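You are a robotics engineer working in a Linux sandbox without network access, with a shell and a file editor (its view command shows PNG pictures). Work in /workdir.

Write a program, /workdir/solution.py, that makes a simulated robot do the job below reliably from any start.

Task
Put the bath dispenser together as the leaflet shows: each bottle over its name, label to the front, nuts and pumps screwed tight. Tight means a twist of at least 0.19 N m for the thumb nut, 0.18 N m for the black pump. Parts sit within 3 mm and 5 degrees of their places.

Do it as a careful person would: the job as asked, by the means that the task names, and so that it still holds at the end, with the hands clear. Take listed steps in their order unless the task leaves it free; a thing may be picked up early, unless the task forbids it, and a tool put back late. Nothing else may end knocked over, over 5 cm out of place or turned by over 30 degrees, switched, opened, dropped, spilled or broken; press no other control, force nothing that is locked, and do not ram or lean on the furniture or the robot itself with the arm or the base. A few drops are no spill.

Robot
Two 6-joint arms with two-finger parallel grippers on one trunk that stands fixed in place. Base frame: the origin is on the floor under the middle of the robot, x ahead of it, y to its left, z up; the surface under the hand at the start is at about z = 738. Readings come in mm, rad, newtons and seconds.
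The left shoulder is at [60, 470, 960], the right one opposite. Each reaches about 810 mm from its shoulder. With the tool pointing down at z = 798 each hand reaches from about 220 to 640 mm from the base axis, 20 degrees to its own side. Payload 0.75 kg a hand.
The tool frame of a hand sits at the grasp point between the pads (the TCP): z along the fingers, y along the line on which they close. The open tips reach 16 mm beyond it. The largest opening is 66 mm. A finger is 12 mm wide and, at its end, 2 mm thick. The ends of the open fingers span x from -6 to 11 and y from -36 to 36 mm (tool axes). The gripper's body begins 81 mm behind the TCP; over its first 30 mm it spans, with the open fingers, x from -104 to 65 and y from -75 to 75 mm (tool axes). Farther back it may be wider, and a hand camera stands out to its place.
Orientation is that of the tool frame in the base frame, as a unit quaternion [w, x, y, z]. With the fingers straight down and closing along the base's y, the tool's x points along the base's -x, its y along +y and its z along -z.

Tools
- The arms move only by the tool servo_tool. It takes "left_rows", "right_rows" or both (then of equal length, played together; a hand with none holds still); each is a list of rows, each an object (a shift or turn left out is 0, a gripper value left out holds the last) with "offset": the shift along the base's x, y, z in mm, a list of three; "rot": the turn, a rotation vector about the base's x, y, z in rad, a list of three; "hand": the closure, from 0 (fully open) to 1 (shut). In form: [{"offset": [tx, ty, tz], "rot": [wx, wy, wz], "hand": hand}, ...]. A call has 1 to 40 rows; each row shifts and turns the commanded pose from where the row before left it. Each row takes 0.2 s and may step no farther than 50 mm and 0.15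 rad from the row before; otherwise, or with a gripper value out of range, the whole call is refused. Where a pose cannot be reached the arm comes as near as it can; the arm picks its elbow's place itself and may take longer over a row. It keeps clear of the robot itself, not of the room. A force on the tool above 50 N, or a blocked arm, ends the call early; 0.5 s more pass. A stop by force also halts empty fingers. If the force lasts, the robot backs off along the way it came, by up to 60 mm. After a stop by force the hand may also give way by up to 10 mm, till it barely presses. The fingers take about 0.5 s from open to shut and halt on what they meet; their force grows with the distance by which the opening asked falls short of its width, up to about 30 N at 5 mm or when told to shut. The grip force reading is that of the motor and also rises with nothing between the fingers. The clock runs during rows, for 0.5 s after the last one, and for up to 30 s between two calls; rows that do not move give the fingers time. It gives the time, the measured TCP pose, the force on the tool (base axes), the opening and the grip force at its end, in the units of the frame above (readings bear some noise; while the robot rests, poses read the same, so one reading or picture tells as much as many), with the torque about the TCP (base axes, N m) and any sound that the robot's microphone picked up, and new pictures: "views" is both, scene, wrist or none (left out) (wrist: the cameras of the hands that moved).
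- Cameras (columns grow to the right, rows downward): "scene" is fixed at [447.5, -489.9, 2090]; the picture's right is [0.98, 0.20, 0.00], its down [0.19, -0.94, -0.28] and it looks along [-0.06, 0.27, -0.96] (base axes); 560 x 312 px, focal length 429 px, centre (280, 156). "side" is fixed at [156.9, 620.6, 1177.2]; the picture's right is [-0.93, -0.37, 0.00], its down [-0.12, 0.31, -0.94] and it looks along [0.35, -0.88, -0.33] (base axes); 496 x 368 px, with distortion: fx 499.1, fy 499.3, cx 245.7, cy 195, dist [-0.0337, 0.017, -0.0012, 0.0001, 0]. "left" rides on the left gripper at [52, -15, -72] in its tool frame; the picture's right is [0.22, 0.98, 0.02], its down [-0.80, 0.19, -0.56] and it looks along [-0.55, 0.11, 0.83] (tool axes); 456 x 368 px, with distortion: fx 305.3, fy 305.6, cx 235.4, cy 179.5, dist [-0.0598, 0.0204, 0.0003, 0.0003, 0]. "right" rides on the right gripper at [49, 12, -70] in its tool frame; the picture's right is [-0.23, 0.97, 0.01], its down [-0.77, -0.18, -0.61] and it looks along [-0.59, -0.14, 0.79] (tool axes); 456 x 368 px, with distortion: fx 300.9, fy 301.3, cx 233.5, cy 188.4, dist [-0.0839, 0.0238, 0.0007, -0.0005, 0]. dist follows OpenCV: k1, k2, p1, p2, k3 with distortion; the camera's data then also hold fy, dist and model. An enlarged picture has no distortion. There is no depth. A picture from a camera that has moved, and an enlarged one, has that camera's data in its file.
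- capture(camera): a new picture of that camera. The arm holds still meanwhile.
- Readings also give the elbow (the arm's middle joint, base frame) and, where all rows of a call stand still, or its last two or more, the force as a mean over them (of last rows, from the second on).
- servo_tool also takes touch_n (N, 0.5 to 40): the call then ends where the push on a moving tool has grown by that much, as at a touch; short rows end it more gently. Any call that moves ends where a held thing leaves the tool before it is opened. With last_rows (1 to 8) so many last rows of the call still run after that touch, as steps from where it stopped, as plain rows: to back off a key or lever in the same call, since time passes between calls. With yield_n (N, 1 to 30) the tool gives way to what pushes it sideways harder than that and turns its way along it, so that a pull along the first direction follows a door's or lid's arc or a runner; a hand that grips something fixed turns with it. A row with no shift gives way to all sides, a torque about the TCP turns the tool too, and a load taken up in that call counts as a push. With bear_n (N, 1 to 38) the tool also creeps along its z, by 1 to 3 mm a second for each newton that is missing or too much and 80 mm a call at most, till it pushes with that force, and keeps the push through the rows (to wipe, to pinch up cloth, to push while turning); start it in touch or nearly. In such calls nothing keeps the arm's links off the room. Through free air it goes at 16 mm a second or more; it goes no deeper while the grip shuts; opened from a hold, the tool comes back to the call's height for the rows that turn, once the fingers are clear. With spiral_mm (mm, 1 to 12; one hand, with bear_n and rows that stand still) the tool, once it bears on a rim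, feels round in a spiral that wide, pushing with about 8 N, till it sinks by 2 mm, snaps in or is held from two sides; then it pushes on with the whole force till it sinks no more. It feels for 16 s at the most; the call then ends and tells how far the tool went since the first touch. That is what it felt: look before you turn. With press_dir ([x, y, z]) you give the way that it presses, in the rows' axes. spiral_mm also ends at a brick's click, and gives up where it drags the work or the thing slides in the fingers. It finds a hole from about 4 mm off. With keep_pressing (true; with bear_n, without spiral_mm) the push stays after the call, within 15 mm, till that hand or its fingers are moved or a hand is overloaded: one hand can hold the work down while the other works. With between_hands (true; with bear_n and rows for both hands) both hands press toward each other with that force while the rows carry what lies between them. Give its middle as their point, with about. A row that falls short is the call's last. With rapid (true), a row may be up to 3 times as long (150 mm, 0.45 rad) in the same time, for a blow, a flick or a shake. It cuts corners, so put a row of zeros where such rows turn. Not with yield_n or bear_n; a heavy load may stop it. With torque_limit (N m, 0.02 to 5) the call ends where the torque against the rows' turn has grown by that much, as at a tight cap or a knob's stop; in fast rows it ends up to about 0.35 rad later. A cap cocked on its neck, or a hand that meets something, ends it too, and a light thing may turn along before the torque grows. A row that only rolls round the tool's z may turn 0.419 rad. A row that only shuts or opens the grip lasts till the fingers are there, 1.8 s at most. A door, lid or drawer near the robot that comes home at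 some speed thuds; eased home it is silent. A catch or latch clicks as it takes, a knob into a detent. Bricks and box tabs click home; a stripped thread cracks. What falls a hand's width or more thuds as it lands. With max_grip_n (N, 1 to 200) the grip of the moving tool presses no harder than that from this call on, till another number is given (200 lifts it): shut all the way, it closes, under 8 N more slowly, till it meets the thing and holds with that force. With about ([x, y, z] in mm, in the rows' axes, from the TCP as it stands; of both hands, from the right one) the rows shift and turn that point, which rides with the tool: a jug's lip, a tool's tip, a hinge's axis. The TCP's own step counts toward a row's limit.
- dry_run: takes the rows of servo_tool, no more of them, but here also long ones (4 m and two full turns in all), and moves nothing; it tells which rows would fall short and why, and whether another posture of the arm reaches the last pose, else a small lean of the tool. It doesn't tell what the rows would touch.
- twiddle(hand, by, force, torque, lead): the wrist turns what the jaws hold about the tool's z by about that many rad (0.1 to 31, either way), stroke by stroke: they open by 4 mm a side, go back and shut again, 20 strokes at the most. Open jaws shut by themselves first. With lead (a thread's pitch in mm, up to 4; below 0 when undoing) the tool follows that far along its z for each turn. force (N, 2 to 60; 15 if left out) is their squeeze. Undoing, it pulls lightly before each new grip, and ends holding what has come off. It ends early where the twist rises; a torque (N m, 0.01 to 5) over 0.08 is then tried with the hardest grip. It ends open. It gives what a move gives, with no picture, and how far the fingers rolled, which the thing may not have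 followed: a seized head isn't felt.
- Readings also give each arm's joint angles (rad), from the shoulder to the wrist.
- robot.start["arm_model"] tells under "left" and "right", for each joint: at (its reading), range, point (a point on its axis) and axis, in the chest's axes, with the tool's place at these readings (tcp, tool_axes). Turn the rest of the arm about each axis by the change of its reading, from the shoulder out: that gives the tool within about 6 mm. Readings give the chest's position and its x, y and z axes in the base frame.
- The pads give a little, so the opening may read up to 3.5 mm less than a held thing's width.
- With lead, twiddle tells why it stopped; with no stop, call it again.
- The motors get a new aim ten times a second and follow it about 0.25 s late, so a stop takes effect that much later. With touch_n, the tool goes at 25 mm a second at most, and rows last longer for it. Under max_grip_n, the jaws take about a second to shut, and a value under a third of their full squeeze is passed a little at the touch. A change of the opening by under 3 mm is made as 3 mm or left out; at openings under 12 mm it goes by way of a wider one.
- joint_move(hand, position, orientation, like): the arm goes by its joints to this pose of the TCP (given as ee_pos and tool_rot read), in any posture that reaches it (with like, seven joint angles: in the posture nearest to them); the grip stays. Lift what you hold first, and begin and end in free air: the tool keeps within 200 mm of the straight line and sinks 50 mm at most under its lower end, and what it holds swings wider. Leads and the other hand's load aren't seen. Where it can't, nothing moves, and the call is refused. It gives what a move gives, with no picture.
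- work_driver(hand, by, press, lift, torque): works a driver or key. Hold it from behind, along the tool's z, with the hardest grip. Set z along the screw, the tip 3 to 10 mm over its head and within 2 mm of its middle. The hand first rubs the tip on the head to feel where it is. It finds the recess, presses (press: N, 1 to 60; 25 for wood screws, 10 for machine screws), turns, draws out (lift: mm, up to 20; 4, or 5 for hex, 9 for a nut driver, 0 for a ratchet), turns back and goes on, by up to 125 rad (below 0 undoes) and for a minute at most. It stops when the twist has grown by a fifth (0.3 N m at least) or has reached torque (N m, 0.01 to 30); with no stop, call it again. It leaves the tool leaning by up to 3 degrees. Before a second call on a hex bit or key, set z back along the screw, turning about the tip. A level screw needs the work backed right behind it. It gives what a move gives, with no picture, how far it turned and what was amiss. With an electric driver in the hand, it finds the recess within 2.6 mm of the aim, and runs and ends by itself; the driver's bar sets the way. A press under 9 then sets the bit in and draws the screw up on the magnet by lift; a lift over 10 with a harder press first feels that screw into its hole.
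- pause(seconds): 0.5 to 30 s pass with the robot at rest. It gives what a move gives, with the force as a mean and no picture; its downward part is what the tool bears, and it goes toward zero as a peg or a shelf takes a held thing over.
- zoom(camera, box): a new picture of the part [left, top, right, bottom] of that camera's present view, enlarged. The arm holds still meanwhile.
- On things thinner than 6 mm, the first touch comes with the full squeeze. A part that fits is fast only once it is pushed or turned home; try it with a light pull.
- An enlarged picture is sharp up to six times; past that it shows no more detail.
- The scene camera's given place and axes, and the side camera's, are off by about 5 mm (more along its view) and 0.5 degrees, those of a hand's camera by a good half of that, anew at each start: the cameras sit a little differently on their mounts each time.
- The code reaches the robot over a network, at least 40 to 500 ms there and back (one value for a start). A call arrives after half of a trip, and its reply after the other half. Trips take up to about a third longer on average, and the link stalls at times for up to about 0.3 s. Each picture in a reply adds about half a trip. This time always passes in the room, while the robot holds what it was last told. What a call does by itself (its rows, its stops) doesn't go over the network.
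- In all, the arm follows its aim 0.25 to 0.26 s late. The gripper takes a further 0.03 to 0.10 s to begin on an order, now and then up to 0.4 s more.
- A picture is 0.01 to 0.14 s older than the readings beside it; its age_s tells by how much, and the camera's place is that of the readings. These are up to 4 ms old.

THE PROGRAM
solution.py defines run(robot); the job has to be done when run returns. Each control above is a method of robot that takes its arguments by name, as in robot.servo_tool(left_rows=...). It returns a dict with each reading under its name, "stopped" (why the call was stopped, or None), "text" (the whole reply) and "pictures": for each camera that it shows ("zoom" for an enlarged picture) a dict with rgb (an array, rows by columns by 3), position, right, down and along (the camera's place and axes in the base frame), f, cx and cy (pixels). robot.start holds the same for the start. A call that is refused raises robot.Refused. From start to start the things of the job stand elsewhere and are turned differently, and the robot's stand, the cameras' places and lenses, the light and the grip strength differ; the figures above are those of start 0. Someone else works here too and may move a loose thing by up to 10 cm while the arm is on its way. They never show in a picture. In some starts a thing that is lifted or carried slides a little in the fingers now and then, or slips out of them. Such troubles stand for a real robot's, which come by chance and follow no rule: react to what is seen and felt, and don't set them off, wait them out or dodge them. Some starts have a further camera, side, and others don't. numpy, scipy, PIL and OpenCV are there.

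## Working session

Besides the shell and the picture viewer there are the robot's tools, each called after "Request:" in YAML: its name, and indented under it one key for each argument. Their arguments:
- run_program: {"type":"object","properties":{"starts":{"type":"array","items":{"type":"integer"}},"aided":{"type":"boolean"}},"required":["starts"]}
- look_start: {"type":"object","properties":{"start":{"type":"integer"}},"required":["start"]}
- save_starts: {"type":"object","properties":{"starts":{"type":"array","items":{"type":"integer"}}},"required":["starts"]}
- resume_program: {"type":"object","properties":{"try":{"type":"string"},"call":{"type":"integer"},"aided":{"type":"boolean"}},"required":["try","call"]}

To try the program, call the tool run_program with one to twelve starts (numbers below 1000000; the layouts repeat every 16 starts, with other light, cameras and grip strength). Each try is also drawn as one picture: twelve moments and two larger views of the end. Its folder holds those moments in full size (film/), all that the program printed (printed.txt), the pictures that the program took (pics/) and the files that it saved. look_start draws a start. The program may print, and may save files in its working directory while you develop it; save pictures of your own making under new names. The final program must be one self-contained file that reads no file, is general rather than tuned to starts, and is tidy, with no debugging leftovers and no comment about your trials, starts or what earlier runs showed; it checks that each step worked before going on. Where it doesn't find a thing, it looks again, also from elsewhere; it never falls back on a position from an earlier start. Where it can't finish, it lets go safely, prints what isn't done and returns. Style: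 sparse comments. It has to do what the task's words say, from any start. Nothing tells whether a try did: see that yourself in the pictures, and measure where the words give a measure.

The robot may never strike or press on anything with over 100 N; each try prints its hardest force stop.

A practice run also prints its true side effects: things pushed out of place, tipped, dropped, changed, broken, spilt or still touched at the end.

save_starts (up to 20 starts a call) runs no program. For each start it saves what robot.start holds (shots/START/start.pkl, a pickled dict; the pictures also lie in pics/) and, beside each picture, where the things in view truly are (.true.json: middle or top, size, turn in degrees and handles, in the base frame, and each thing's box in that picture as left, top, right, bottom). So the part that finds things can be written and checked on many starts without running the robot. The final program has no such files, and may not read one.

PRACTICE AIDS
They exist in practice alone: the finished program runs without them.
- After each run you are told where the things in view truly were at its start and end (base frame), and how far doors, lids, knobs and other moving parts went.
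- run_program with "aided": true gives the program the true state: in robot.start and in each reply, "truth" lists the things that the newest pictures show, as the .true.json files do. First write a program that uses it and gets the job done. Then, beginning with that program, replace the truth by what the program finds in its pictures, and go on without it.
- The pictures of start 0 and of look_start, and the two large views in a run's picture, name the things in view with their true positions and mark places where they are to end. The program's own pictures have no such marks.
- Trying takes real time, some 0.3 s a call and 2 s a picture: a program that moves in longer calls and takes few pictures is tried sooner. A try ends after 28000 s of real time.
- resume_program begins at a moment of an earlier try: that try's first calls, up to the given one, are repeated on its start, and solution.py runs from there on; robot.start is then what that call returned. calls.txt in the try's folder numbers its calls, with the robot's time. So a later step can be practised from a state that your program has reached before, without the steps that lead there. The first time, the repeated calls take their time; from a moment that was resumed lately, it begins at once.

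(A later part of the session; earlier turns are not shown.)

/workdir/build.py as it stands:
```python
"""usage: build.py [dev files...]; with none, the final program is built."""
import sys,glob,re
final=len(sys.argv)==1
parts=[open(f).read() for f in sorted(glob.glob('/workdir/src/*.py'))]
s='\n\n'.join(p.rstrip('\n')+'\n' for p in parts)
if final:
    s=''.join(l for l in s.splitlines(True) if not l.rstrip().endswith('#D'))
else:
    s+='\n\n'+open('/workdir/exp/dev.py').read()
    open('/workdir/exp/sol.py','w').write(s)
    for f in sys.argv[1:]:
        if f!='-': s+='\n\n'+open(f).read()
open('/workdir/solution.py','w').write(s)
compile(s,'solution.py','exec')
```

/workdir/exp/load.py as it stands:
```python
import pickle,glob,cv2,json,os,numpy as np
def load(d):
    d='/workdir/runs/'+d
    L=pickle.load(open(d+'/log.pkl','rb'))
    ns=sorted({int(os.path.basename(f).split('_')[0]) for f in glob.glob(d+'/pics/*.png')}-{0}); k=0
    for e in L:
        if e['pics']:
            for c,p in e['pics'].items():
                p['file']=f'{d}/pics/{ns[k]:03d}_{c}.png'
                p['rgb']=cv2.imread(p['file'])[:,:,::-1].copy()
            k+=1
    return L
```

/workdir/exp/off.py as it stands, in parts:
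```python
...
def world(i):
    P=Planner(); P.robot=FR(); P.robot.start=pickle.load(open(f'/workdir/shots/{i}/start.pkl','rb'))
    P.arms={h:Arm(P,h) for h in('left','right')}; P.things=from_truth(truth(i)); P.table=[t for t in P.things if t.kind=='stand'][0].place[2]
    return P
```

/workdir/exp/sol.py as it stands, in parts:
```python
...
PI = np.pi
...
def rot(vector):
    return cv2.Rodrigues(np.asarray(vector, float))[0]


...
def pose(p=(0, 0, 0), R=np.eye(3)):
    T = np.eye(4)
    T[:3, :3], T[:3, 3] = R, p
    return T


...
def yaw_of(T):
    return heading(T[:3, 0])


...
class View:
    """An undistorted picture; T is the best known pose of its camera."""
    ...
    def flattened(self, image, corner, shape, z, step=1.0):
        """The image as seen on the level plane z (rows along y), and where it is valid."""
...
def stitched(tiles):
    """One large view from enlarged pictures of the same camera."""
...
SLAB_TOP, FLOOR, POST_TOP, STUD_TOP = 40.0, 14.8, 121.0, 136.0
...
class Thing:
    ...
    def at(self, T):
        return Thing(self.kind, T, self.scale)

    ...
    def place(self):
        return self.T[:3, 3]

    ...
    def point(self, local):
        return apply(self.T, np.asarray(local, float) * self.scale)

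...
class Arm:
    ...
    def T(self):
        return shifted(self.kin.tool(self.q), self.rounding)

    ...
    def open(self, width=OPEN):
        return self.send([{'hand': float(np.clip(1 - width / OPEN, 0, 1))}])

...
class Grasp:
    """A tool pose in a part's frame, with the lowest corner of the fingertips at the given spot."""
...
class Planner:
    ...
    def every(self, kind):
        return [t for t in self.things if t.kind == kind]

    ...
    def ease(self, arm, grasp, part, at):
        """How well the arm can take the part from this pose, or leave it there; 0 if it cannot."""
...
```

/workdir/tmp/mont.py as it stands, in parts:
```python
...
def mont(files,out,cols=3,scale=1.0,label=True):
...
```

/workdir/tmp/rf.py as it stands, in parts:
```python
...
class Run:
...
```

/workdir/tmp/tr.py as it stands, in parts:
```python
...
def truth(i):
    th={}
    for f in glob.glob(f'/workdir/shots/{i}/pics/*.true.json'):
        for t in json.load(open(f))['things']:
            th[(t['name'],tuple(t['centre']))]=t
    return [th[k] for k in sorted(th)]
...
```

```bash
cd /workdir && ls; ls shots | wc -l; python3 - <<'E'
import pickle,numpy as np
np.set_printoptions(precision=2,suppress=True,linewidth=200)
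for i in range(32):
    s=pickle.load(open(f'shots/{i}/start.pkl','rb')); p=s['pictures']['scene']
    print(i,np.array(p['position']).round(),np.array(p['along']),round(p['f']),p['rgb'].shape,'side' in s['pictures'], np.round(s['pictures']['side']['position']) if 'side' in s['pictures'] else '')
E
cat exp/main.py exp/dev.py exp/off.py tmp/plan.py tmp/par.sh
```

```text
build.py
dev.sh
exp
pics
runs
shots
solution.py
src
start0
tmp
32
0 [ 448. -490. 2090.] [-0.06  0.27 -0.96] 429 (312, 560, 3) True [ 157.  621. 1177.]
1 [ 479.  176. 1799.] [-0.12 -0.24 -0.96] 274 (312, 560, 3) True [  11. -828. 1117.]
2 [ 782. -126. 1756.] [-0.35  0.13 -0.93] 340 (312, 560, 3) True [ 120.  786. 1091.]
3 [ 354.  269. 1982.] [ 0.06 -0.29 -0.96] 326 (312, 560, 3) True [ 282. -917. 1111.]
4 [ 382. -383. 1854.] [ 0.09  0.26 -0.96] 256 (312, 560, 3) True [  764. -1306.  1205.]
5 [ 178.  121. 1792.] [ 0.17 -0.28 -0.94] 364 (312, 560, 3) True [-325.  370. 1097.]
6 [ 293.  -92. 1768.] [ 0.13  0.14 -0.98] 298 (312, 560, 3) True [ 374.  803. 1263.]
7 [ 377.  310. 1787.] [ 0.08 -0.32 -0.95] 263 (312, 560, 3) True [ 461. 1228. 1260.]
8 [ 563. -448. 1953.] [-0.23  0.2  -0.95] 374 (312, 560, 3) True [  126. -1022.  1246.]
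9 [ 542.  -41. 2218.] [-0.09 -0.14 -0.99] 359 (312, 560, 3) True [  -7. -889. 1302.]
10 [ 182.   30. 2184.] [ 0.14 -0.08 -0.99] 400 (312, 560, 3) True [ 276. 1106. 1406.]
11 [ 587.  215. 1881.] [-0.2  -0.11 -0.97] 288 (312, 560, 3) True [-372. -286. 1210.]
12 [ 254. -294. 1845.] [ 0.18  0.15 -0.97] 323 (312, 560, 3) True [ 965.  538. 1300.]
13 [ 436.   97. 2227.] [ 0.02 -0.13 -0.99] 429 (312, 560, 3) True [ 330.  808. 1216.]
14 [ 338.   69. 1829.] [ 0.07 -0.1  -0.99] 284 (312, 560, 3) True [ 713.  739. 1233.]
15 [  64. -214. 2334.] [ 0.25  0.13 -0.96] 429 (312, 560, 3) True [  613. -1146.  1377.]
16 [ 272. -152. 1781.] [ 0.1  -0.05 -0.99] 307 (312, 560, 3) True [ 297.  636. 1215.]
17 [ 166.   81. 1795.] [ 0.22 -0.17 -0.96] 309 (312, 560, 3) True [ 390.  787. 1250.]
18 [ 320.  278. 1762.] [ 0.13 -0.28 -0.95] 267 (312, 560, 3) True [ 288.  829. 1146.]
19 [ 653.   62. 2333.] [-0.18 -0.1  -0.98] 428 (312, 560, 3) True [ 305. -866. 1317.]
20 [ 353. -193. 1900.] [ 0.12  0.05 -0.99] 288 (312, 560, 3) True [-328.  364. 1282.]
21 [ 232. -356. 1812.] [ 0.17  0.26 -0.95] 363 (312, 560, 3) True [ -150. -1163.  1393.]
22 [ 298.  123. 1771.] [ 0.11 -0.11 -0.99] 299 (312, 560, 3) True [ 356.  816. 1226.]
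23 [ 392.  350. 1774.] [ 0.05 -0.3  -0.95] 307 (312, 560, 3) True [ 270. 1164. 1389.]
24 [ 588.  -36. 1995.] [-0.21 -0.1  -0.97] 401 (312, 560, 3) True [-216. -851. 1201.]
25 [ 172. -274. 1833.] [ 0.25  0.06 -0.97] 344 (312, 560, 3) True [ -122. -1253.  1281.]
26 [ 501.   86. 1856.] [-0.14 -0.13 -0.98] 286 (312, 560, 3) True [ 427.  779. 1317.]
27 [ 434.  366. 1845.] [-0.02 -0.23 -0.97] 273 (312, 560, 3) True [-399. -193. 1221.]
28 [ 110. -844. 1432.] [ 0.27  0.73 -0.63] 429 (312, 560, 3) True [-249.  519. 1190.]
29 [ 138.  110. 2185.] [ 0.16 -0.12 -0.98] 410 (312, 560, 3) True [ 424.  825. 1184.]
30 [ 600.   14. 2192.] [-0.11 -0.03 -0.99] 358 (312, 560, 3) True [ 528.  774. 1227.]
31 [ 592. -236. 2030.] [-0.15  0.02 -0.99] 392 (312, 560, 3) True [-461.  395. 1121.]
main=run
import pickle, time, sys, os, traceback
np.set_printoptions(precision=2,suppress=True,linewidth=200)
TRACE=[]
def trace(*a):
    TRACE.append(' '.join(str(np.round(x,2)) if isinstance(x,(float,np.ndarray)) else str(x) for x in a))
def rel(a,b):
    d=inv(a)@b; return np.r_[d[:3,3],np.degrees(rotvec(d))].round(1)
import sys; sys.path[:0]=['/workdir/exp','/workdir/tmp']
from sol import *
from tr import truth
def from_truth(tr):
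    out=[]; k=[t for t in tr if 'stand' in t['name']][0]['size'][0]/280
    for t in tr:
        kind=t['name'].split()[-1]
        if kind not in SHAPES: continue
        a=np.radians(t['yaw']); T=pose(np.r_[t['centre'][:2],t['foot_top_z'][0]],rot(Z*a))
        if kind=='pump': T=T@pose([0,7.8*k,TUBE*k],rot(-Z*PI/2))
        if kind=='block': T=T@pose(R=rot(Z*PI/2))
        o=Thing(kind,T,k); o.name=t['name']; out.append(o)
    if not any(t.kind=='block' for t in out):
        p=np.array([t.place for t in out if t.kind=='pump']); out.append(Thing('block',pose(p.mean(0)-Z*k*BLOCK_TOP,rot(Z*heading(p[2]-p[0]))),k)); out[-1].name='block'
    return out
class FR: pass
def world(i):
    P=Planner(); P.robot=FR(); P.robot.start=pickle.load(open(f'/workdir/shots/{i}/start.pkl','rb'))
    P.arms={h:Arm(P,h) for h in('left','right')}; P.things=from_truth(truth(i)); P.table=[t for t in P.things if t.kind=='stand'][0].place[2]
    return P
import sys; sys.path[:0]=['/workdir/exp']
from off import *
SEED=int(os.environ.get('SEED',0)); ONLY=os.environ.get('ONLY','bnp')
def bring(P,t,goal,out):
    s=t.kind[:2]+':'
    for n in P.every('nut') if t.kind not in LEAD else []:
        if P.hemmed_in(n,t,goal): bring(P,n,None,out)
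    for leg in range(3):
        try: w=P.next_leg(t,goal); a,g,to=w.arm,w.grasp,w.end
        except Failed:
            s+='FAIL'; t.T=t.T if goal is None else goal; break
        s+='%s%d'%(a.name[0].upper(),round(np.degrees(g.lean)))+('n' if t.kind=='bottle' and g.width<30 else '')+('@%d'%abs(apply(g.T,(PAD_X,0,13))[0])+'h'*g.in_hole+'s'*int(abs(g.T[2,1])>.01) if t.kind=='plate' else '')+'!'*MARGINS.index(P.margin)
        try:
            a.q=a.kin.joints(t.T@g.T); a.held,a.grip,a.width=t,inv(g.T),g.width; a.rounding=0*Z
            h=P.haul(a) if t.kind=='bottle' and a.strain(a.T) else 0*Z
            a.q=a.kin.joints(shifted(t.T@g.T,Z*g.lift+h))
            if norm(h): s+='H%d'%norm(h)
            if a.strain(a.T)>.05: s+='S%.1f'%a.strain(a.T)
            P.route(a,shifted(to@g.T,Z*g.lift))
        except Failed: s+='NOROUTE'
        a.held=None; t.T=to
        if goal is None or norm(to[:3,3]-goal[:3,3])<1: break
    out.append(s)
def screw(P,t,turns,out):
    sw=P.sweeps(t); a=None; tot=0; L=[]
    try:
        while tot<turns*2*PI and len(L)<40:
            a,l,ys=P.next_stroke(t,sw,a); d=min(ys[0]-ys[-1],turns*2*PI-tot+.01); tot+=d; t.T=t.T@pose(R=rot(-Z*d)); L.append((a.name[0].upper(),round(np.degrees(l))))
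    except Failed: out[-1]+='STUCK'
    out[-1]+='(%d%s%d)'%(len(L),''.join(sorted({x[0] for x in L})),max([x[1] for x in L]+[0])); t.T=shifted(t.T,-5*Z)
for i in map(int,sys.argv[1:]):
    rng=np.random.default_rng(SEED*100+i)
    P=world(i); K=lambda k:[t for t in P.things if t.kind==k]; S=K('stand')[0]; out=[]; t0=time.time(); at=lambda *p: pose(S.point(p),S.T[:3,:3])
    if SEED:
        for t in P.things:
            if t.kind in('block','pump'): continue
            for _ in range(30):
                n=t.at(shifted(turned(t.T,Z*rng.uniform(-1,1)*(3 if t.kind=='bottle' else .15),t.place),np.r_[rng.uniform(-25,25,2),0]))
                if all(o.distance(n.surface()).min()>22 and n.distance(o.surface()).min()>22 for o in P.besides(t)): t.T=n.T; break
    for b,x in zip(sorted(K('bottle'),key=lambda t:t.name)[::-1] if not SEED else rng.permutation(K('bottle')),(-72,0,72)):
        if 'b' in ONLY: bring(P,b,at(x,0,FLOOR),out)
        else: b.T=at(x,0,FLOOR)
    bring(P,K('plate')[0],at(0,0,POST_TOP),out)
    if 'n' in ONLY:
        for t,x in zip(sorted(K('nut'),key=lambda t:t.place[0]),(-STUD_X,STUD_X)): bring(P,t,at(x,0,NUT_SET),out); screw(P,t,6,out)
    if 'p' in ONLY:
        for t,x in zip(sorted(K('pump'),key=lambda t:t.place[0]),(-72,0,72)): bring(P,t,at(x,0,FLOOR+PUMP_SET),out); screw(P,t,rng.uniform(1.7,2.7),out)
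    print(i,*out,'%.0fs'%(time.time()-t0),flush=True)
#!/bin/bash
cd /workdir; (python3 $1 0 1 2 3 4 5 6 7 > tmp/o1.txt 2>&1 &  python3 $1 8 9 10 11 12 13 14 15 > tmp/o2.txt 2>&1; wait); cat tmp/o1.txt tmp/o2.txt
```

Request:
save_starts:
  starts: [32,33,34,35,36,37,38,39,40,42,43,44,45,46,47,60,76,92,108,124]

```text
shots/32: start.pkl, pics/000_scene.true.json, pics/000_right.true.json, pics/000_left.true.json, pics/000_side.true.json
shots/33: start.pkl, pics/000_scene.true.json, pics/000_right.true.json, pics/000_left.true.json, pics/000_side.true.json
shots/34: start.pkl, pics/000_scene.true.json, pics/000_right.true.json, pics/000_left.true.json, pics/000_side.true.json
shots/35: start.pkl, pics/000_scene.true.json, pics/000_right.true.json, pics/000_left.true.json, pics/000_side.true.json
shots/36: start.pkl, pics/000_scene.true.json, pics/000_right.true.json, pics/000_left.true.json, pics/000_side.true.json
shots/37: start.pkl, pics/000_scene.true.json, pics/000_right.true.json, pics/000_left.true.json, pics/000_side.true.json
shots/38: start.pkl, pics/000_scene.true.json, pics/000_right.true.json, pics/000_left.true.json, pics/000_side.true.json
shots/39: start.pkl, pics/000_scene.true.json, pics/000_right.true.json, pics/000_left.true.json, pics/000_side.true.json
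shots/40: start.pkl, pics/000_scene.true.json, pics/000_right.true.json, pics/000_left.true.json, pics/000_side.true.json
shots/42: start.pkl, pics/000_scene.true.json, pics/000_right.true.json, pics/000_left.true.json, pics/000_side.true.json
shots/43: start.pkl, pics/000_scene.true.json, pics/000_right.true.json, pics/000_left.true.json, pics/000_side.true.json
shots/44: start.pkl, pics/000_scene.true.json, pics/000_right.true.json, pics/000_left.true.json, pics/000_side.true.json
shots/45: start.pkl, pics/000_scene.true.json, pics/000_right.true.json, pics/000_left.true.json, pics/000_side.true.json
shots/46: start.pkl, pics/000_scene.true.json, pics/000_right.true.json, pics/000_left.true.json, pics/000_side.true.json
shots/47: start.pkl, pics/000_scene.true.json, pics/000_right.true.json, pics/000_left.true.json, pics/000_side.true.json
shots/60: start.pkl, pics/000_scene.true.json, pics/000_right.true.json, pics/000_left.true.json, pics/000_side.true.json
shots/76: start.pkl, pics/000_scene.true.json, pics/000_right.true.json, pics/000_left.true.json, pics/000_side.true.json
shots/92: start.pkl, pics/000_scene.true.json, pics/000_right.true.json, pics/000_left.true.json, pics/000_side.true.json
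shots/108: start.pkl, pics/000_scene.true.json, pics/000_right.true.json, pics/000_left.true.json, pics/000_side.true.json
shots/124: start.pkl, pics/000_scene.true.json, pics/000_right.true.json, pics/000_left.true.json, pics/000_side.true.json
```

View /workdir/shots/28/pics/000_scene.png

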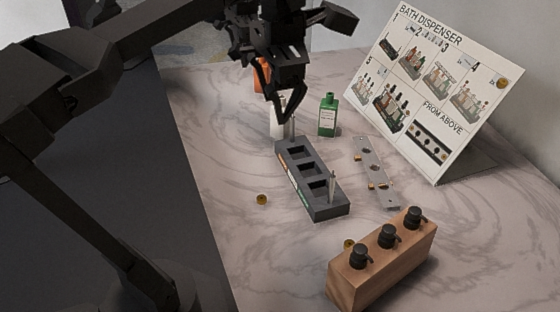

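```bash
cd /workdir && python3 - <<'E'
import pickle,numpy as np,os
np.set_printoptions(precision=2,suppress=True,linewidth=200)
for i in sorted(map(int,os.listdir('shots')))[32:]:
    s=pickle.load(open(f'shots/{i}/start.pkl','rb')); p=s['pictures']['scene']
    print(i,np.array(p['position']).round(),np.array(p['along']),round(p['f']),'side' in s['pictures'])
E
```

```text
32 [ 507. -124. 2131.] [-0.12 -0.02 -0.99] 428 True
33 [ 457.   40. 2177.] [-0.04 -0.07 -1.  ] 423 True
34 [ 166.   62. 1765.] [ 0.31 -0.09 -0.95] 362 True
35 [ 104.   37. 1831.] [ 0.3  -0.14 -0.94] 368 True
36 [ 283. -212. 1885.] [ 0.16  0.06 -0.99] 323 True
37 [ 200.   -3. 1825.] [ 0.14 -0.18 -0.97] 342 True
38 [ 116. -106. 1916.] [ 0.27  0.13 -0.96] 384 True
39 [ 364.  386. 1908.] [ 0.09 -0.35 -0.93] 315 True
40 [ 621.  -57. 2033.] [-0.28 -0.1  -0.96] 345 True
42 [ 349.   78. 1850.] [ 0.06 -0.07 -1.  ] 278 True
43 [ 268.  305. 2206.] [ 0.06 -0.18 -0.98] 349 True
44 [  85. -274. 2176.] [ 0.24  0.1  -0.96] 429 True
45 [ 559.   51. 2228.] [-0.08 -0.12 -0.99] 429 True
46 [ 490. -176. 1849.] [-0.02  0.13 -0.99] 262 True
47 [ 313. -521. 1960.] [ 0.11  0.42 -0.9 ] 428 True
60 [  78. -150. 2185.] [ 0.23  0.02 -0.97] 429 True
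76 [ 622. -193. 1843.] [-0.22  0.07 -0.97] 363 True
92 [ 320.   94. 2208.] [ 0.04 -0.15 -0.99] 428 True
108 [ 578.  -24. 2210.] [-0.13 -0.08 -0.99] 429 True
124 [ 688. -234. 2185.] [-0.22  0.07 -0.97] 429 True
```

```bash
cd /workdir && cat tmp/pl6.py; cat tmp/ed.py; python3 build.py - ; cat > tmp/pl7.py <<'E'
import sys; sys.path[:0]=['/workdir/exp']
from off import *
for i in map(int,sys.argv[1:]):
    P=world(i); S=P.every('stand')[0]; at=lambda *p: pose(S.point(p),S.T[:3,:3])
    for b,x in zip(P.every('bottle'),(-72,0,72)): b.T=at(x,0,FLOOR)
    pl=P.every('plate')[0]; P.margin=5; out=[]
    for x in (36,54,72,90):
        best=None
        for side in (0,.09,-.09,.18,-.18,.27,-.27,.36,-.36):
            for lean in np.radians(np.arange(0,56,5)):
                for yaw in (0,PI):
                    for a in P.arms.values():
                        g=Grasp(pl,(-x*np.cos(yaw),0,-5),yaw,lean,44,side)
                        if best is None and P.ease(a,g,pl,pl.T)>0: best='%s l%d s%.2f'%(a.name[0],round(np.degrees(lean)),side)
        out.append('%d:%s'%(x,best))
    print(i,pl.place.round(),round(np.degrees(yaw_of(pl.T))),'stand',S.place[:2].round(),*out,flush=True)
E
tmp/par.sh tmp/pl7.py
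```

```text
import sys; sys.path[:0]=['/workdir/exp']
from off import *
for i in [i for i in map(int,sys.argv[1:]) if i in(2,4,5,6,7,10,11,13,15)]:
    P=world(i); p=P.every('plate')[0]; S=P.every('stand')[0]; k=p.scale
    for b,x in zip(P.every('bottle'),(72,0,-72)): b.T=pose(S.point((x,0,FLOOR)),S.T[:3,:3])
    mid=[f for f in grasps(p) if not f[0].in_hole and f[0].lean>=0]
    res=[]
    for a,end in itertools.product(P.arms.values(),(-1,1)):
        for name,x,fams in ('hook',72,[[Grasp(p,(72*end,0,-2),yaw,lean,-16) for yaw in AROUND] for lean in LEANS[10:19]]),('end',122,[[Grasp(p,(122*end,0,-2),PI*(end>0),lean,44)] for lean in np.radians(np.arange(0,60,5))]):
            W=list(P.ways(p,p.T,p.T,fams)) if name=='end' else []
            if name=='hook':
                for f in fams:
                    for g in f: g.in_hole=True
                W=list(P.ways(p,p.T,p.T,fams))
            W=[w for w in W if w.arm is a]
            if not W: continue
            h=p.point((x*end,0,0)); best=None
            for aside in np.radians(np.arange(-80,81,20)):
                d=level(heading(a.kin.shoulder-h)+aside); tail=p.point((-end*(80 if name=='hook' else 55),0,0)); L=norm(h-tail)
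                for s in range(10,200,10):
                    u=unit(h+s*d-tail); tail=h+s*d-L*u; T=pose(h+s*d-u*x*k,rot(Z*heading(u*end)))
                    if min(t.distance(p.at(T).surface()).min() for t in P.besides(p))<10: break
                    if best and s>=best[0]: break
                    w=next(P.ways(p,T,T,mid),None)
                    if w:
                        if next(P.ways(p,p.T,T,[w.family for w in W]),None): best=(s,np.degrees(aside),w.arm.name[0],np.degrees(w.grasp.lean),w.arm.strain(T@w.grasp.T,p.at(T)),rel(p.T,T)[[0,1,5]])
                        break
            res.append('%s %s %d: '%(name,a.name[0],np.degrees(W[0].grasp.lean))+('%dmm dir%d -> %s%d S%.1f %s'%best if best else '-'))
    print(i,' | '.join(res),flush=True)
def sub(f,a,b):
    f='/workdir/'+f; s=open(f).read(); assert s.count(a)==1,(f,a,s.count(a)); open(f,'w').write(s.replace(a,b))
def cut(f,a,b,new):
    f='/workdir/'+f; s=open(f).read(); assert s.count(a)==1,(f,a,s.count(a)); i=s.index(a); j=s.index(b,i+1) if b else len(s); open(f,'w').write(s[:i]+new+s[j:])
0 [ 595. -132.  750.] -105 stand [ 468. -154.] 36:r l10 s0.00 54:r l5 s0.00 72:r l0 s0.00 90:r l0 s0.00
1 [596. -80. 752.] -97 stand [478. -83.] 36:r l30 s0.00 54:r l25 s0.00 72:r l20 s0.00 90:r l10 s0.00
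2 [668. -75. 752.] -79 stand [498.   0.] 36:None 54:None 72:None 90:None
3 [602. -56. 762.] -107 stand [481. -64.] 36:r l30 s0.00 54:r l25 s0.00 72:r l20 s0.00 90:r l15 s0.00
4 [613.  11. 758.] -73 stand [510. -36.] 36:None 54:None 72:None 90:None
5 [ 596. -119.  757.] -88 stand [ 468. -108.] 36:r l15 s-0.09 54:r l25 s0.00 72:r l20 s0.00 90:r l15 s0.00
6 [644. -56. 754.] 100 stand [486.  12.] 36:None 54:None 72:None 90:None
7 [655.  85. 754.] 81 stand [530. -18.] 36:None 54:None 72:None 90:None
8 [ 532. -263.  757.] -119 stand [ 426. -181.] 36:r l0 s0.00 54:r l0 s0.00 72:r l0 s0.00 90:r l0 s0.00
9 [ 630. -190.  757.] -110 stand [ 498. -134.] 36:r l10 s0.00 54:r l5 s0.00 72:r l0 s0.00 90:r l0 s0.00
10 [616.  42. 745.] -92 stand [482. -32.] 36:None 54:None 72:l l25 s0.27 90:l l30 s0.18
11 [632. -80. 746.] -109 stand [518. -45.] 36:None 54:r l45 s0.09 72:r l25 s0.00 90:r l20 s0.00
12 [ 602. -196.  758.] 77 stand [ 441. -167.] 36:r l5 s0.00 54:r l0 s0.00 72:r l0 s0.00 90:r l0 s0.00
13 [ 587. -117.  757.] 60 stand [461. -50.] 36:r l10 s0.09 54:r l5 s0.09 72:r l15 s0.36 90:None
14 [ 590. -244.  747.] 65 stand [ 521. -140.] 36:r l10 s0.00 54:r l0 s0.00 72:r l0 s0.00 90:r l0 s0.00
15 [608.  50. 750.] 88 stand [468.   6.] 36:l l30 s0.27 54:l l25 s0.27 72:l l30 s0.18 90:l l20 s0.18
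```

```bash
cd /workdir && cat tmp/tr.py; python3 - <<'E'
import sys; sys.path[:0]=['exp','tmp']
from tr import truth
for t in truth(4): print(t)
E
ls runs | tr '\n' ' ' | cut -c1-1500; cat tmp/rf.py tmp/p.py tmp/t.sh
```

```text
import json,pickle,sys,glob,numpy as np
def truth(i):
    th={}
    for f in glob.glob(f'/workdir/shots/{i}/pics/*.true.json'):
        for t in json.load(open(f))['things']:
            th[(t['name'],tuple(t['centre']))]=t
    return [th[k] for k in sorted(th)]
if __name__=='__main__':
  L=np.array([60,470]);R=np.array([60,-470])
  def d(p): return '%3d/%3d'%(np.linalg.norm(p[:2]-L),np.linalg.norm(p[:2]-R))
  for i in list(range(16))+[16,17,23]:
    T=truth(i)
    s=[t for t in T if 'stand' in t['name']][0]; k=s['size'][0]/275; c=np.array(s['centre'][:2]); a=np.radians(s['yaw']); u=np.array([np.cos(a),np.sin(a)])
    print(i,'%.2f'%k,'stand',*[d(c+u*k*o) for o in(-120,-73,0,73,120)],'| plate',*[d(np.array(t['centre'])) for t in T if 'locking' in t['name']],'| bot',*[d(np.array(t['centre']))+':%d'%t['yaw'] for t in T if 'bottle' in t['name']],'| nut',*[d(np.array(t['centre']))[4:] for t in T if 'nut' in t['name']],'| pump',*[d(np.array(t['centre']))[-3:] for t in T if 'black' in t['name']])
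{'name': 'black pump', 'centre': [444.0, -362.0, 830.0], 'size': [33.0, 49.0, 133.0], 'yaw': 4.0, 'tilt': 0, 'foot_top_z': [764.0, 897.0]}
{'name': 'black pump', 'centre': [522.0, -357.0, 830.0], 'size': [33.0, 49.0, 133.0], 'yaw': 11.0, 'tilt': 0, 'foot_top_z': [764.0, 897.0]}
{'name': 'black pump', 'centre': [597.0, -351.0, 830.0], 'size': [33.0, 49.0, 133.0], 'yaw': 4.0, 'tilt': 0, 'foot_top_z': [764.0, 897.0]}
{'name': 'body wash bottle', 'centre': [400.0, 34.0, 814.0], 'size': [51.0, 51.0, 136.0], 'yaw': 82.0, 'tilt': 0, 'foot_top_z': [746.0, 883.0], 'box': [113, 75, 183, 163]}
{'name': 'conditioner bottle', 'centre': [568.0, 248.0, 814.0], 'size': [51.0, 51.0, 136.0], 'yaw': -58.0, 'tilt': 0, 'foot_top_z': [746.0, 883.0], 'box': [254, 209, 280, 282]}
{'name': 'locking plate', 'centre': [613.0, 11.0, 761.0], 'size': [283.0, 45.0, 5.0], 'yaw': -73.0, 'tilt': 0, 'foot_top_z': [758.0, 763.0], 'box': [68, 207, 216, 241]}
{'name': 'plate rest', 'centre': [610.0, 16.0, 752.0], 'size': [116.0, 57.0, 12.0], 'yaw': -76.0, 'tilt': 0, 'foot_top_z': [746.0, 758.0], 'box': [92, 207, 170, 233]}
{'name': 'pump block', 'centre': [520.0, -348.0, 800.0], 'size': [72.0, 235.0, 107.0], 'yaw': -86.0, 'tilt': 0, 'foot_top_z': [746.0, 854.0]}
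{'name': 'shampoo bottle', 'centre': [513.0, 313.0, 814.0], 'size': [51.0, 51.0, 136.0], 'yaw': -68.0, 'tilt': 0, 'foot_top_z': [746.0, 883.0], 'box': [302, 187, 363, 237]}
{'name': 'slate dispenser stand', 'centre': [510.0, -36.0, 816.0], 'size': [287.0, 92.0, 139.0], 'yaw': -82.0, 'tilt': 0, 'foot_top_z': [746.0, 886.0], 'box': [-12, 127, 202, 239]}
{'name': 'thumb nut', 'centre': [526.0, -239.0, 755.0], 'size': [27.0, 27.0, 16.0], 'yaw': -67.0, 'tilt': 0, 'foot_top_z': [746.0, 763.0]}
{'name': 'thumb nut', 'centre': [615.0, -174.0, 755.0], 'size': [27.0, 27.0, 16.0], 'yaw': -25.0, 'tilt': 0, 'foot_top_z': [746.0, 763.0]}
002_start0 003_start0 005_start0 005_start1 005_start2 005_start3 006_start1 007_start1 008_start0 008_start1 008_start10 008_start11 008_start2 008_start3 008_start4 008_start5 008_start6 008_start7 008_start8 008_start9 009_start12 009_start13 009_start14 009_start15 010_start19 011_start19 012_start0 012_start1 012_start3 012_start5 013_start0 013_start12 013_start5 013_start9 014_start0 014_start12 014_start5 015_start0 015_start10 015_start12 015_start13 015_start3 015_start5 015_start6 015_start9 016_start0 016_start10 016_start12 016_start13 016_start5 017_start0 017_start1 017_start10 017_start5 017_start8 017_start9 018_start1 018_start14 018_start25 018_start26 018_start41 018_start57 018_start8 018_start9 019_start10 019_start11 019_start12 019_start13 019_start14 019_start15 019_start2 019_start3 019_start4 019_start6 019_start7 019_start9 020_start12 020_start24 020_start28 020_start8 020_start9 
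import sys; sys.path[:0]=['/workdir/exp','/workdir/tmp']
from off import *; from load import load; from mont import mont
class Run:
    def __init__(s,d):
        s.L=load(d); s.F,s.V=pickle.load(open(f'/workdir/runs/{d}/fits.pkl','rb'))
    def view(s,n):
        v=View(list(s.L[n-1]['pics'].values())[0]); v.T=s.V[n]['T']; v.name=s.V[n]['name']; v.valid=np.unpackbits(s.V[n]['valid'])[:v.valid.size].reshape(v.valid.shape); return v
    def fits(s,n): return [f for f in s.F if f['n']==n]
    def get(s,f): return Thing(f['kind'],f['T'],f['k']),[s.view(n) for n in f['views']],[Thing(k,T,f['k']) for k,T in f['others']]
def draw(v,things,others=[],cols=((0,255,0),(0,0,255),(255,0,0)),up=1):
    im=cv2.resize(v.rgb[:,:,::-1].copy(),None,fx=up,fy=up)
    for t,c in zip(things,cols):
        p,_=seen_edges(v,t,others)
        for u in (v.pixels(p)+.5)*up-.5: cv2.circle(im,tuple(u.round().astype(int)),1,c,-1)
    return im
# p.py run cols scale call numbers... -> tmp/m.png
import sys; sys.path[:0]=['/workdir/exp','/workdir/tmp']
from load import *; from mont import mont
L=load(sys.argv[1]); ims=[]
for n in sys.argv[4:]:
    for p in L[int(n)-1]['pics'].values():
        im=p['rgb'][:,:,::-1].copy(); cv2.putText(im,n,(2,14),0,.5,(0,255,255),1); ims.append(im)
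mont(ims,'/workdir/tmp/m.png',int(sys.argv[2]),float(sys.argv[3]))
#!/bin/bash
# t.sh run start pattern [width]
grep -E "$3" /workdir/runs/$1_start$2/trace.txt | sed -E 's/  +/ /g; s/\[ /[/g; s/, / /g; s/\.0\b//g; s/\. / /g' | cut -c1-${4:-170}
```

```bash
cd /workdir && cat exp/load.py; python3 - <<'E'
import sys; sys.path[:0]=['exp','tmp']
from off import *
for i in range(16):
    T=truth(i); r=[t for t in T if 'rest' in t['name']]; p=[t for t in T if 'locking' in t['name']][0]
    if r: r=r[0]; k=p['size'][0]/276.5; print(i,(np.array(r['size'])/k).round(1),r['size'][2],(rot(-Z*np.radians(p['yaw']))@(np.array(r['centre'])-p['centre']))[:2].round(),r['yaw']-p['yaw'],end=' | ')
E
ls runs/017_start5 runs/017_start5/film; tmp/t.sh 020 24 "TROUBLE|slip|spy" | head
```

```text
import pickle,glob,cv2,json,os,numpy as np
def load(d):
    d='/workdir/runs/'+d
    L=pickle.load(open(d+'/log.pkl','rb'))
    ns=sorted({int(os.path.basename(f).split('_')[0]) for f in glob.glob(d+'/pics/*.png')}-{0}); k=0
    for e in L:
        if e['pics']:
            for c,p in e['pics'].items():
                p['file']=f'{d}/pics/{ns[k]:03d}_{c}.png'
                p['rgb']=cv2.imread(p['file'])[:,:,::-1].copy()
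            k+=1
    return L
0 [127.5  62.2  12.2] 12.0 [ 2. -5.] 13.0 | 1 [114.7  56.9  11.8] 12.0 [ 2. -5.] -14.0 | 2 [132.7  65.4  11.1] 11.0 [2. 5.] 6.0 | 4 [113.3  55.7  11.7] 12.0 [-6. -1.] -3.0 | 5 [125.6  61.2  11.6] 11.0 [-2. -2.] -11.0 | 6 [132.5  65.2  11.6] 11.0 [3. 1.] -193.0 | 7 [116.7  57.3  12.3] 12.0 [-4. -1.] -173.0 | 8 [111.2  54.1  11.6] 12.0 [ 3. -2.] 4.0 | 9 [123.2  60.2  11.3] 12.0 [4. 1.] 18.0 | 10 [121.6  59.9  12.4] 13.0 [ 2. -3.] 19.0 | 11 [118.5  57.7  12.2] 12.0 [ 0. -4.] 22.0 | 12 [125.9  62.4  12.9] 12.0 [0. 4.] -177.0 | 13 [111.8  54.9  10.8] 11.0 [-2.  5.] -152.0 | 14 [122.3  60.6  11.7] 11.0 [ 2. -2.] -169.0 | 15 [142.   69.4  13. ] 12.0 [ 2. -1.] -196.0 | runs/017_start5:
calls.txt
film
film.png
fits.pkl
log.pkl
pics
printed.txt
solution.py
trace.txt

runs/017_start5/film:
00_0s.png
01_46s.png
02_97s.png
03_159s.png
04_278s.png
05_440s.png
06_678s.png
07_882s.png
08_1104s.png
09_1294s.png
10_1601s.png
11_1965s.png
215 301 RES s 36 the plate slipped out of the fingers
216 301 spy pic#87 []
233 321 spy pic#98 []
250 341 spy pic#109 []
```

```bash
cd /workdir && cat tmp/mont.py; cat > tmp/ov.py <<'E'
import sys; sys.path[:0]=['/workdir/exp','/workdir/tmp']
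from rf import *
def overviews(R):
    """stitched overviews of a run: list of (call number, view)"""
    out=[];cur=[]
    T=[v['T'] for v in R.V.values() if v['name']=='scene']
    for e in R.L+[dict(name='x')]:
        if e['name']=='zoom' and e['args']['camera']=='scene': cur.append(e)
        else:
            if len(cur)>5:
                w=[round(c['args']['box'][2]-c['args']['box'][0],2) for c in cur]; m=max(set(w),key=w.count)
                v=stitched([View(c['pics']['zoom']) for c,a in zip(cur,w) if a==m]); v.T=T[-1] if T else v.T; out.append((cur[-1]['n'],v))
            cur=[]
    return out
def flat(v,p,z,half=150,step=.5):
    n=int(2*half/step); return cv2.flip(cv2.transpose(v.flattened(v.rgb,np.array(p[:2])-half,(n,n),z,step)[0]),-1)[:,:,::-1].copy()
E
python3 - <<'E'
import sys; sys.path[:0]=['exp','tmp']
from ov import *
ims=[]
for d,i,w in (('017_start5',5,(0,-1)),('019_start13',13,(0,-1)),('020_start24',24,(0,-1))):
    O=overviews(Run(d)); r=[t for t in truth(i) if 'rest' in t['name']][0]
    for j in w: ims.append(flat(O[j][1],r['centre'],r['foot_top_z'][1],125))
mont(ims,'tmp/m.png',3,1)
E
```

```text
import cv2,numpy as np,sys,os
def mont(files,out,cols=3,scale=1.0,label=True):
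    ims=[cv2.imread(f) if isinstance(f,str) else f for f in files]
    if scale!=1: ims=[cv2.resize(i,None,fx=scale,fy=scale,interpolation=cv2.INTER_CUBIC if scale>1 else cv2.INTER_AREA) for i in ims]
    H=max(i.shape[0] for i in ims);W=max(i.shape[1] for i in ims)
    rows=(len(ims)+cols-1)//cols
    o=np.zeros((rows*H,min(cols,len(ims))*W,3),np.uint8)
    for k,i in enumerate(ims):
        r,c=divmod(k,cols);o[r*H:r*H+i.shape[0],c*W:c*W+i.shape[1]]=i
        if label and isinstance(files[k],str): cv2.putText(o,os.path.basename(files[k])[:-4],(c*W+2,r*H+12),0,0.4,(0,255,255),1)
    cv2.imwrite(out,o)
if __name__=='__main__':
    mont(sys.argv[3:],'/workdir/tmp/m.png',int(sys.argv[1]),float(sys.argv[2]))
```

View /workdir/tmp/m.png

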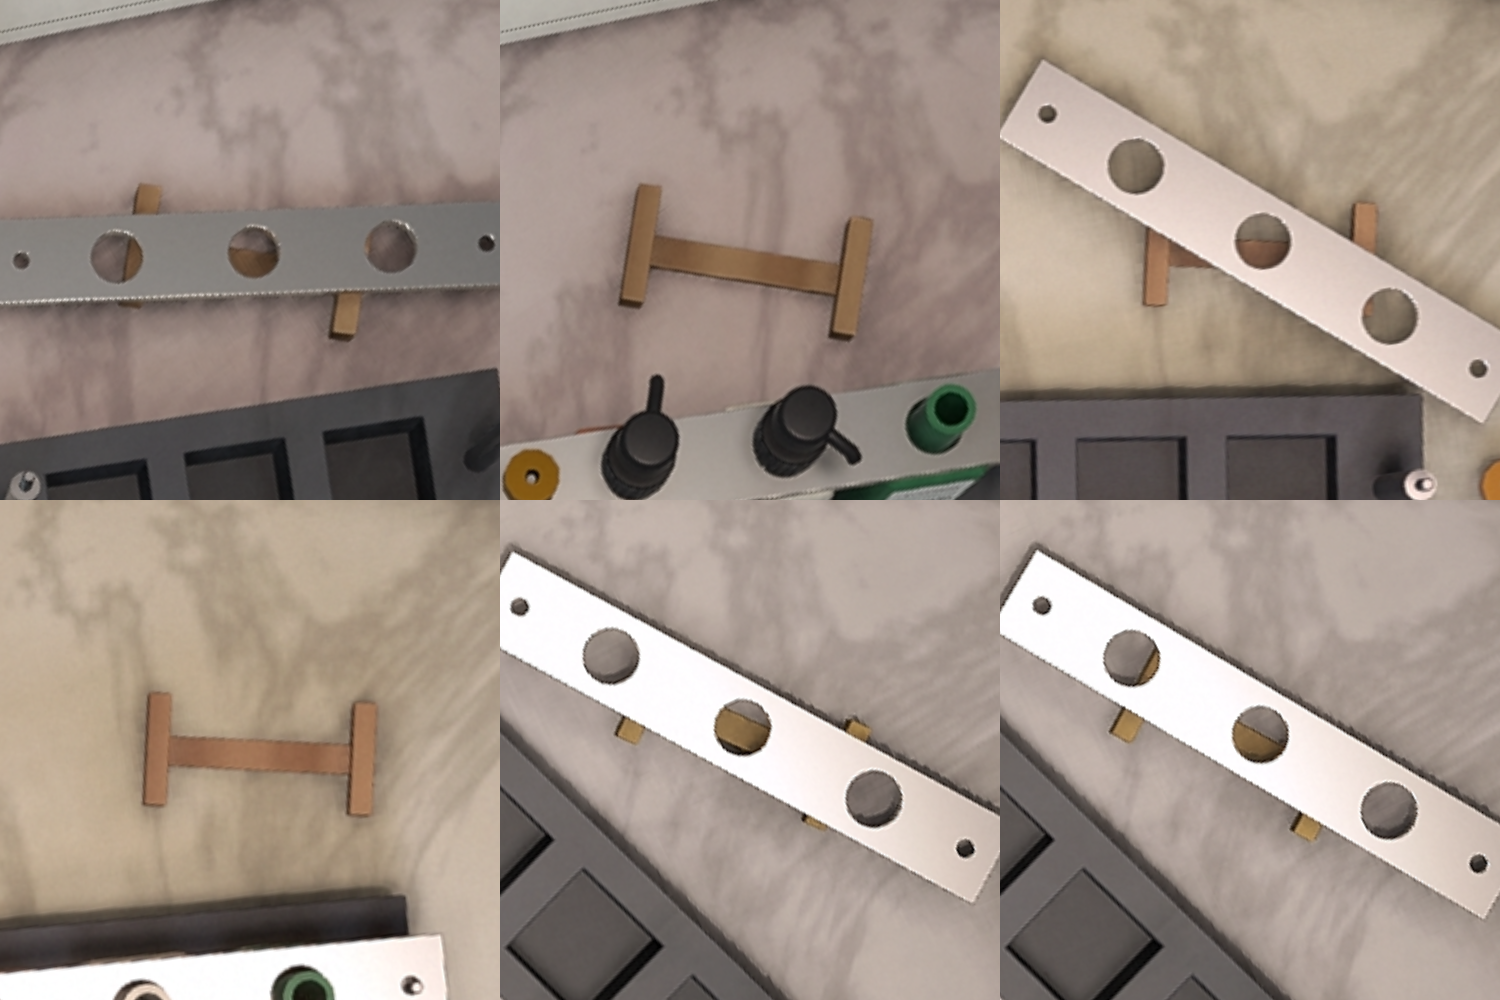

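```bash
cd /workdir && cat tmp/det.py; ls tmp/*.pkl | head -40 | tr '\n' ' '; tmp/t.sh 020 24 "." | tail -22
```

```text
import sys; sys.path[:0]=['/workdir/exp']
from cal_all import *
from off import from_truth
for i in map(int,sys.argv[1:]):
    d=pickle.load(open(f'tmp/cal{i}.pkl','rb')); G=from_truth(truth(i)); t0=time.time(); TRACE.clear()
    try: T=find_all(d['ov'],d['V'],d['C'].table)
    except Failed as e: print(i,e); continue
    out=[]
    for t in T:
        g=min([g for g in G if g.kind==t.kind],key=lambda g:norm(g.place-t.place)); per=dict(stand=PI,block=PI,plate=PI,bottle=PI/2,nut=1e-6,pump=2*PI)[t.kind]
        dy=wrap(yaw_of(t.T)-yaw_of(g.T),per); out.append('%s %.0f/%.0f'%(t.kind[:2],norm((g.place-t.place)[:2]),np.degrees(dy))); t.name=g.name; t.T=pose(t.place,rot(Z*(yaw_of(g.T)+dy)))
    pickle.dump([(t.kind,t.T,t.scale,t.name) for t in T],open(f'tmp/things{i}.pkl','wb'))
    print(i,*out,'plate z %.1f'%(T[4].place[2]-d['C'].table),'%.0fs'%(time.time()-t0),flush=True)
tmp/cal0.pkl tmp/cal1.pkl tmp/cal10.pkl tmp/cal11.pkl tmp/cal12.pkl tmp/cal13.pkl tmp/cal14.pkl tmp/cal15.pkl tmp/cal2.pkl tmp/cal3.pkl tmp/cal4.pkl tmp/cal5.pkl tmp/cal6.pkl tmp/cal7.pkl tmp/cal8.pkl tmp/cal9.pkl tmp/fit.pkl tmp/geo.pkl tmp/gps0.pkl tmp/gps1.pkl tmp/gps2.pkl tmp/gps3.pkl tmp/hand.pkl tmp/things0.pkl tmp/things1.pkl tmp/things10.pkl tmp/things11.pkl tmp/things12.pkl tmp/things13.pkl tmp/things14.pkl tmp/things15.pkl tmp/things2.pkl tmp/things3.pkl tmp/things4.pkl tmp/things5.pkl tmp/things6.pkl tmp/things7.pkl tmp/things8.pkl tmp/things9.pkl 262 351 fit stand 0.69 836 [0 -0 0 -0 -0 0.]
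262 351 locate stand 0.69 [0 -0 0 -0 -0 0.]
262 351 fit block 0.74 450 [0 0 0.1 -0 -0 0 ]
262 351 locate block 0.74 [0 0 0.1 -0 -0 0 ]
262 351 fit bottle 0.59 374 [0 -0 0 -0 -0 0.]
262 351 locate bottle 0.59 [0 -0 0 -0 -0 0.]
262 351 fit bottle 0.53 374 [0 -0 0 -0 -0 0.]
262 351 locate bottle 0.53 [0 -0 0 -0 -0 0.]
262 351 fit bottle 0.44 373 [0 -0 0 -0 -0 -0.]
262 351 locate bottle 0.44 [0 -0 0 -0 -0 -0.]
262 351 fit plate 0.55 516 [-0 0 -0 -0 0 -0.]
262 351 locate plate 0.55 [-0 0 -0 -0 0 -0.]
262 351 fit pump 0.64 127 [0 0 -0 -0 -0 -0.]
262 351 locate pump 0.64 [0 0 -0 -0 -0 -0.]
262 351 fit pump 0.62 127 [0 0 -0 -0 0 -0.]
262 351 locate pump 0.62 [0 0 -0 -0 0 -0.]
262 351 fit pump 0.58 128 [0 -0 0 -0 0 0.]
262 351 locate pump 0.58 [0 -0 0 -0 0 0.]
262 351 fit nut 0.45 136 [-0 0 -0 -0 0 -0.2]
262 351 locate nut 0.45 [-0 0 -0 -0 0 -0.2]
262 351 fit nut 0.36 135 [-0 -0 -0 0 0 -0.4]
262 351 locate nut 0.36 [-0 -0 -0 0 0 -0.4]
```

```bash
cd /workdir && for d in runs/01[3-9]* runs/020*; do grep -H -iE "slipped|left the tool|leaves|thud" $d/trace.txt 2>/dev/null | head -3 | cut -c1-220; done; for d in runs/017* runs/019*; do echo -n "$d: $(grep -c SEATED $d/trace.txt) "; done
```

```text
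runs/013_start0/trace.txt:557 754   !! stopped in row 7 (right hand): the held thing left the tool; the commanded pose is now the measured one | stopped in row 7 (right hand): the held thing left the tool; the commanded 
runs/016_start13/trace.txt:136 212   !! stopped in row 6 (right hand): the held thing left the tool; the commanded pose is now the measured one | 
runs/017_start1/trace.txt:291 402   !! stopped in row 6 (right hand): the held thing left the tool; the commanded pose is now the measured one | 
runs/017_start1/trace.txt:291 402 TROUBLE the bottle slipped out of the fingers
runs/017_start10/trace.txt:331 446   !! stopped in row 5 (left hand): the held thing left the tool; the commanded pose is now the measured one | 
runs/017_start10/trace.txt:331 446 TROUBLE the plate slipped out of the fingers
runs/019_start11/trace.txt:391 598   !! stopped in row 3 (right hand): the held thing left the tool; the commanded pose is now the measured one | 
runs/019_start13/trace.txt:283 431   !! stopped in row 7 (right hand): the held thing left the tool; the commanded pose is now the measured one | 
runs/019_start4/trace.txt:322 528   !! stopped in row 1 (left hand): the held thing left the tool; the commanded pose is now the measured one | 
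runs/020_start24/trace.txt:215 301   !! stopped in row 5 (right hand): the held thing left the tool; the commanded pose is now the measured one | 
runs/020_start24/trace.txt:215 301 RES s 36 the plate slipped out of the fingers
runs/017_start0: 9 runs/017_start1: 5 runs/017_start10: 5 runs/017_start5: 12 runs/017_start8: 12 runs/017_start9: 5 runs/019_start10:  runs/019_start11: 7 runs/019_start12:  runs/019_start13: 9 runs/019_start14: 2 runs/019_start15:  runs/019_start2: 4 runs/019_start3: 8 runs/019_start4: 5 runs/019_start6: 5 runs/019_start7: 10 runs/019_start9: 8 grep: runs/019_start10/trace.txt: No such file or directory
grep: runs/019_start12/trace.txt: No such file or directory
grep: runs/019_start15/trace.txt: No such file or directory
```

```bash
cd /workdir && for a in "013 0" "016 13" "017 1" "019 13"; do echo "== $a"; tmp/t.sh $a "LEG|gripped|left the tool|TROUBLE|SEATED|PECK|REFOUND|!!|locate (bottle|plate)" 150 | grep -B4 -A4 -m1 "left the tool"; done; python3 - <<'E'
import pickle,numpy as np
for d,n in (('013_start0',557),('016_start13',136),('017_start1',291),('019_start13',283),('020_start24',215)):
    L=pickle.load(open(f'runs/{d}/log.pkl','rb'))
    print(d,[(e['n'],e['r']['t'],np.round(e['r']['right_ee_pos']).tolist(),e['r']['right_grip_width'],len(e['args'].get('right_rows',[]))) for e in L[n-6:n+1] if 'right_ee_pos' in e['r'] and e['name']!='zoom'][-4:])
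E
```

```text
== 013 0
224 291 gripped 46.8 [1.4 -1.9 0 0.2 0.5 0.2]
249 327 gripped 46.8 [0.1 -0 1.7 0 -0 0.3]
298 379 gripped 42.4 [0.6 1.1 1.4 -0.1 0.3 0.1]
346 427 gripped 22.9 [-0.4 0.3 0.5 -0 0 -0.2]
557 754 !! stopped in row 7 (right hand): the held thing left the tool; the commanded pose is now the measured one | stopped in row 7 (right hand): th
568 769 !! stopped in row 3 (right hand): the force on the tool passed its limit at 50 N (the readings are from after the stop); the commanded pose is
569 770 !! None | stops so far: 1 the hardest at 50 N
570 772 !! None | stops so far: 1 the hardest at 50 N
571 773 !! None | stops so far: 1 the hardest at 50 N
== 016 13
124 191 !! stopped in row 4 (right hand): the force on the tool passed its limit at 50 N (the readings are from after the stop); the commanded pose is
128 198 !! stopped in row 4 (right hand): the force on the tool passed its limit at 50 N (the readings are from after the stop); the commanded pose is
132 205 !! stopped in row 4 (right hand): the force on the tool passed its limit at 50 N (the readings are from after the stop); the commanded pose is
135 210 gripped 35.9 [-4.1 7.9 -21.8 -2.3 -1.5 0 ]
136 212 !! stopped in row 6 (right hand): the held thing left the tool; the commanded pose is now the measured one | 
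147 226 PECK bottle 3 [[-3.3 -0.8 4.5] [-3.4 -0.9 4.4]] [[-2.3 0.7 4.4] [-2.4 0.7 4.4]] [20 21 4.7] 23
148 243 !! None | the right tool went since the first touch: [-0.6 -0.2 -2.6]
156 255 PECK bottle 0 [[-0.5 0.9 4.7] [-0.7 0.7 4.9]] [[-0.8 1 4.7] [-0.9 0.9 4.9]] [20.6 22 4.5] 22.8
157 272 !! None | the right tool went since the first touch: [-2.6 -0.9 -3.3]
== 017 1
281 391 locate bottle 0.6 [0.2 0.2 0.1 0 -0 0.9]
284 393 locate bottle 0.64 [0 0.3 0.1 0 0 0.1]
287 397 gripped bottle 49 51.02 [-1 0.1 1.7 -0.1 0.1 -0.1]
290 399 locate bottle 0.72 [-1 0.6 -0 0.5 0.5 -0 ]
291 402 !! stopped in row 6 (right hand): the held thing left the tool; the commanded pose is now the measured one | 
291 402 TROUBLE the bottle slipped out of the fingers
302 410 locate bottle 0.31 LOST
302 410 locate plate 0.86 [-0 -0 -0 0 0 0.]
302 410 REFOUND bottle [322.61 -6.29 871.01] [(np.float64(0.91) array([588 18 739.])) (np.float64(0.81) array([686 -4 739.]))]
== 019 13
271 406 LEG bottle right lean 0 w 50.98 [0 0 86.61] [319.66 -14.86 745.51] [461.05 -127.28 760.34] margin 8
276 422 locate bottle 0.72 [-0.4 0 0.1 0 0 -2 ]
279 424 locate bottle 0.72 [0.2 0.1 0.1 0 0 -0.7]
282 428 gripped bottle 49.3 50.98 [-0.1 0.4 1.3 0.1 0.1 0.2]
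283 431 !! stopped in row 7 (right hand): the held thing left the tool; the commanded pose is now the measured one | 
286 432 locate bottle 0.6 [-1 -0.3 -32.5 -0.2 -0.1 0 ]
289 438 locate bottle 0.72 [-1.3 -0.1 -1.1 -0.1 0.8 0 ]
295 445 PECK bottle 25.2 [0 0.] True [0.7 -0.6 -7.4 -0.1 -0.7 0.1]
298 449 SEATED bottle [1.2 -1 1 -0.3 -0.1 0.3]
013_start0 [(555, 749.0, [456.0, -273.0, 880.0], 23.9, 7), (556, 751.0, [455.0, -266.0, 880.0], 21.6, 7), (557, 753.7, [458.0, -262.0, 881.0], 0.0, 7), (558, 755.7, [463.0, -264.0, 883.0], 0.0, 7)]
016_start13 [(134, 208.2, [318.0, 32.0, 868.0], 66.0, 4), (135, 209.8, [319.0, 32.0, 869.0], 35.9, 1), (136, 211.8, [318.0, 18.0, 872.0], 23.2, 7), (137, 215.0, [320.0, 34.0, 907.0], 23.2, 12)]
017_start1 [(286, 395.5, [334.0, 8.0, 837.0], 65.5, 2), (287, 397.0, [334.0, 8.0, 836.0], 49.0, 1), (288, 399.0, [333.0, 8.0, 869.0], 49.0, 7), (291, 402.3, [320.0, -13.0, 969.0], 0.0, 40)]
019_start13 [(281, 426.6, [318.0, -10.0, 846.0], 65.0, 2), (282, 428.2, [318.0, -10.0, 845.0], 49.3, 1), (283, 430.8, [318.0, -12.0, 883.0], 23.2, 7), (284, 431.9, [318.0, -10.0, 883.0], 23.2, 2)]
020_start24 [(210, 293.6, [515.0, -299.0, 766.0], 61.0, 2), (211, 295.2, [515.0, -301.0, 766.0], 45.1, 1), (212, 297.2, [514.0, -300.0, 800.0], 45.1, 6), (215, 301.3, [516.0, -299.0, 861.0], 0.0, 5)]
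```

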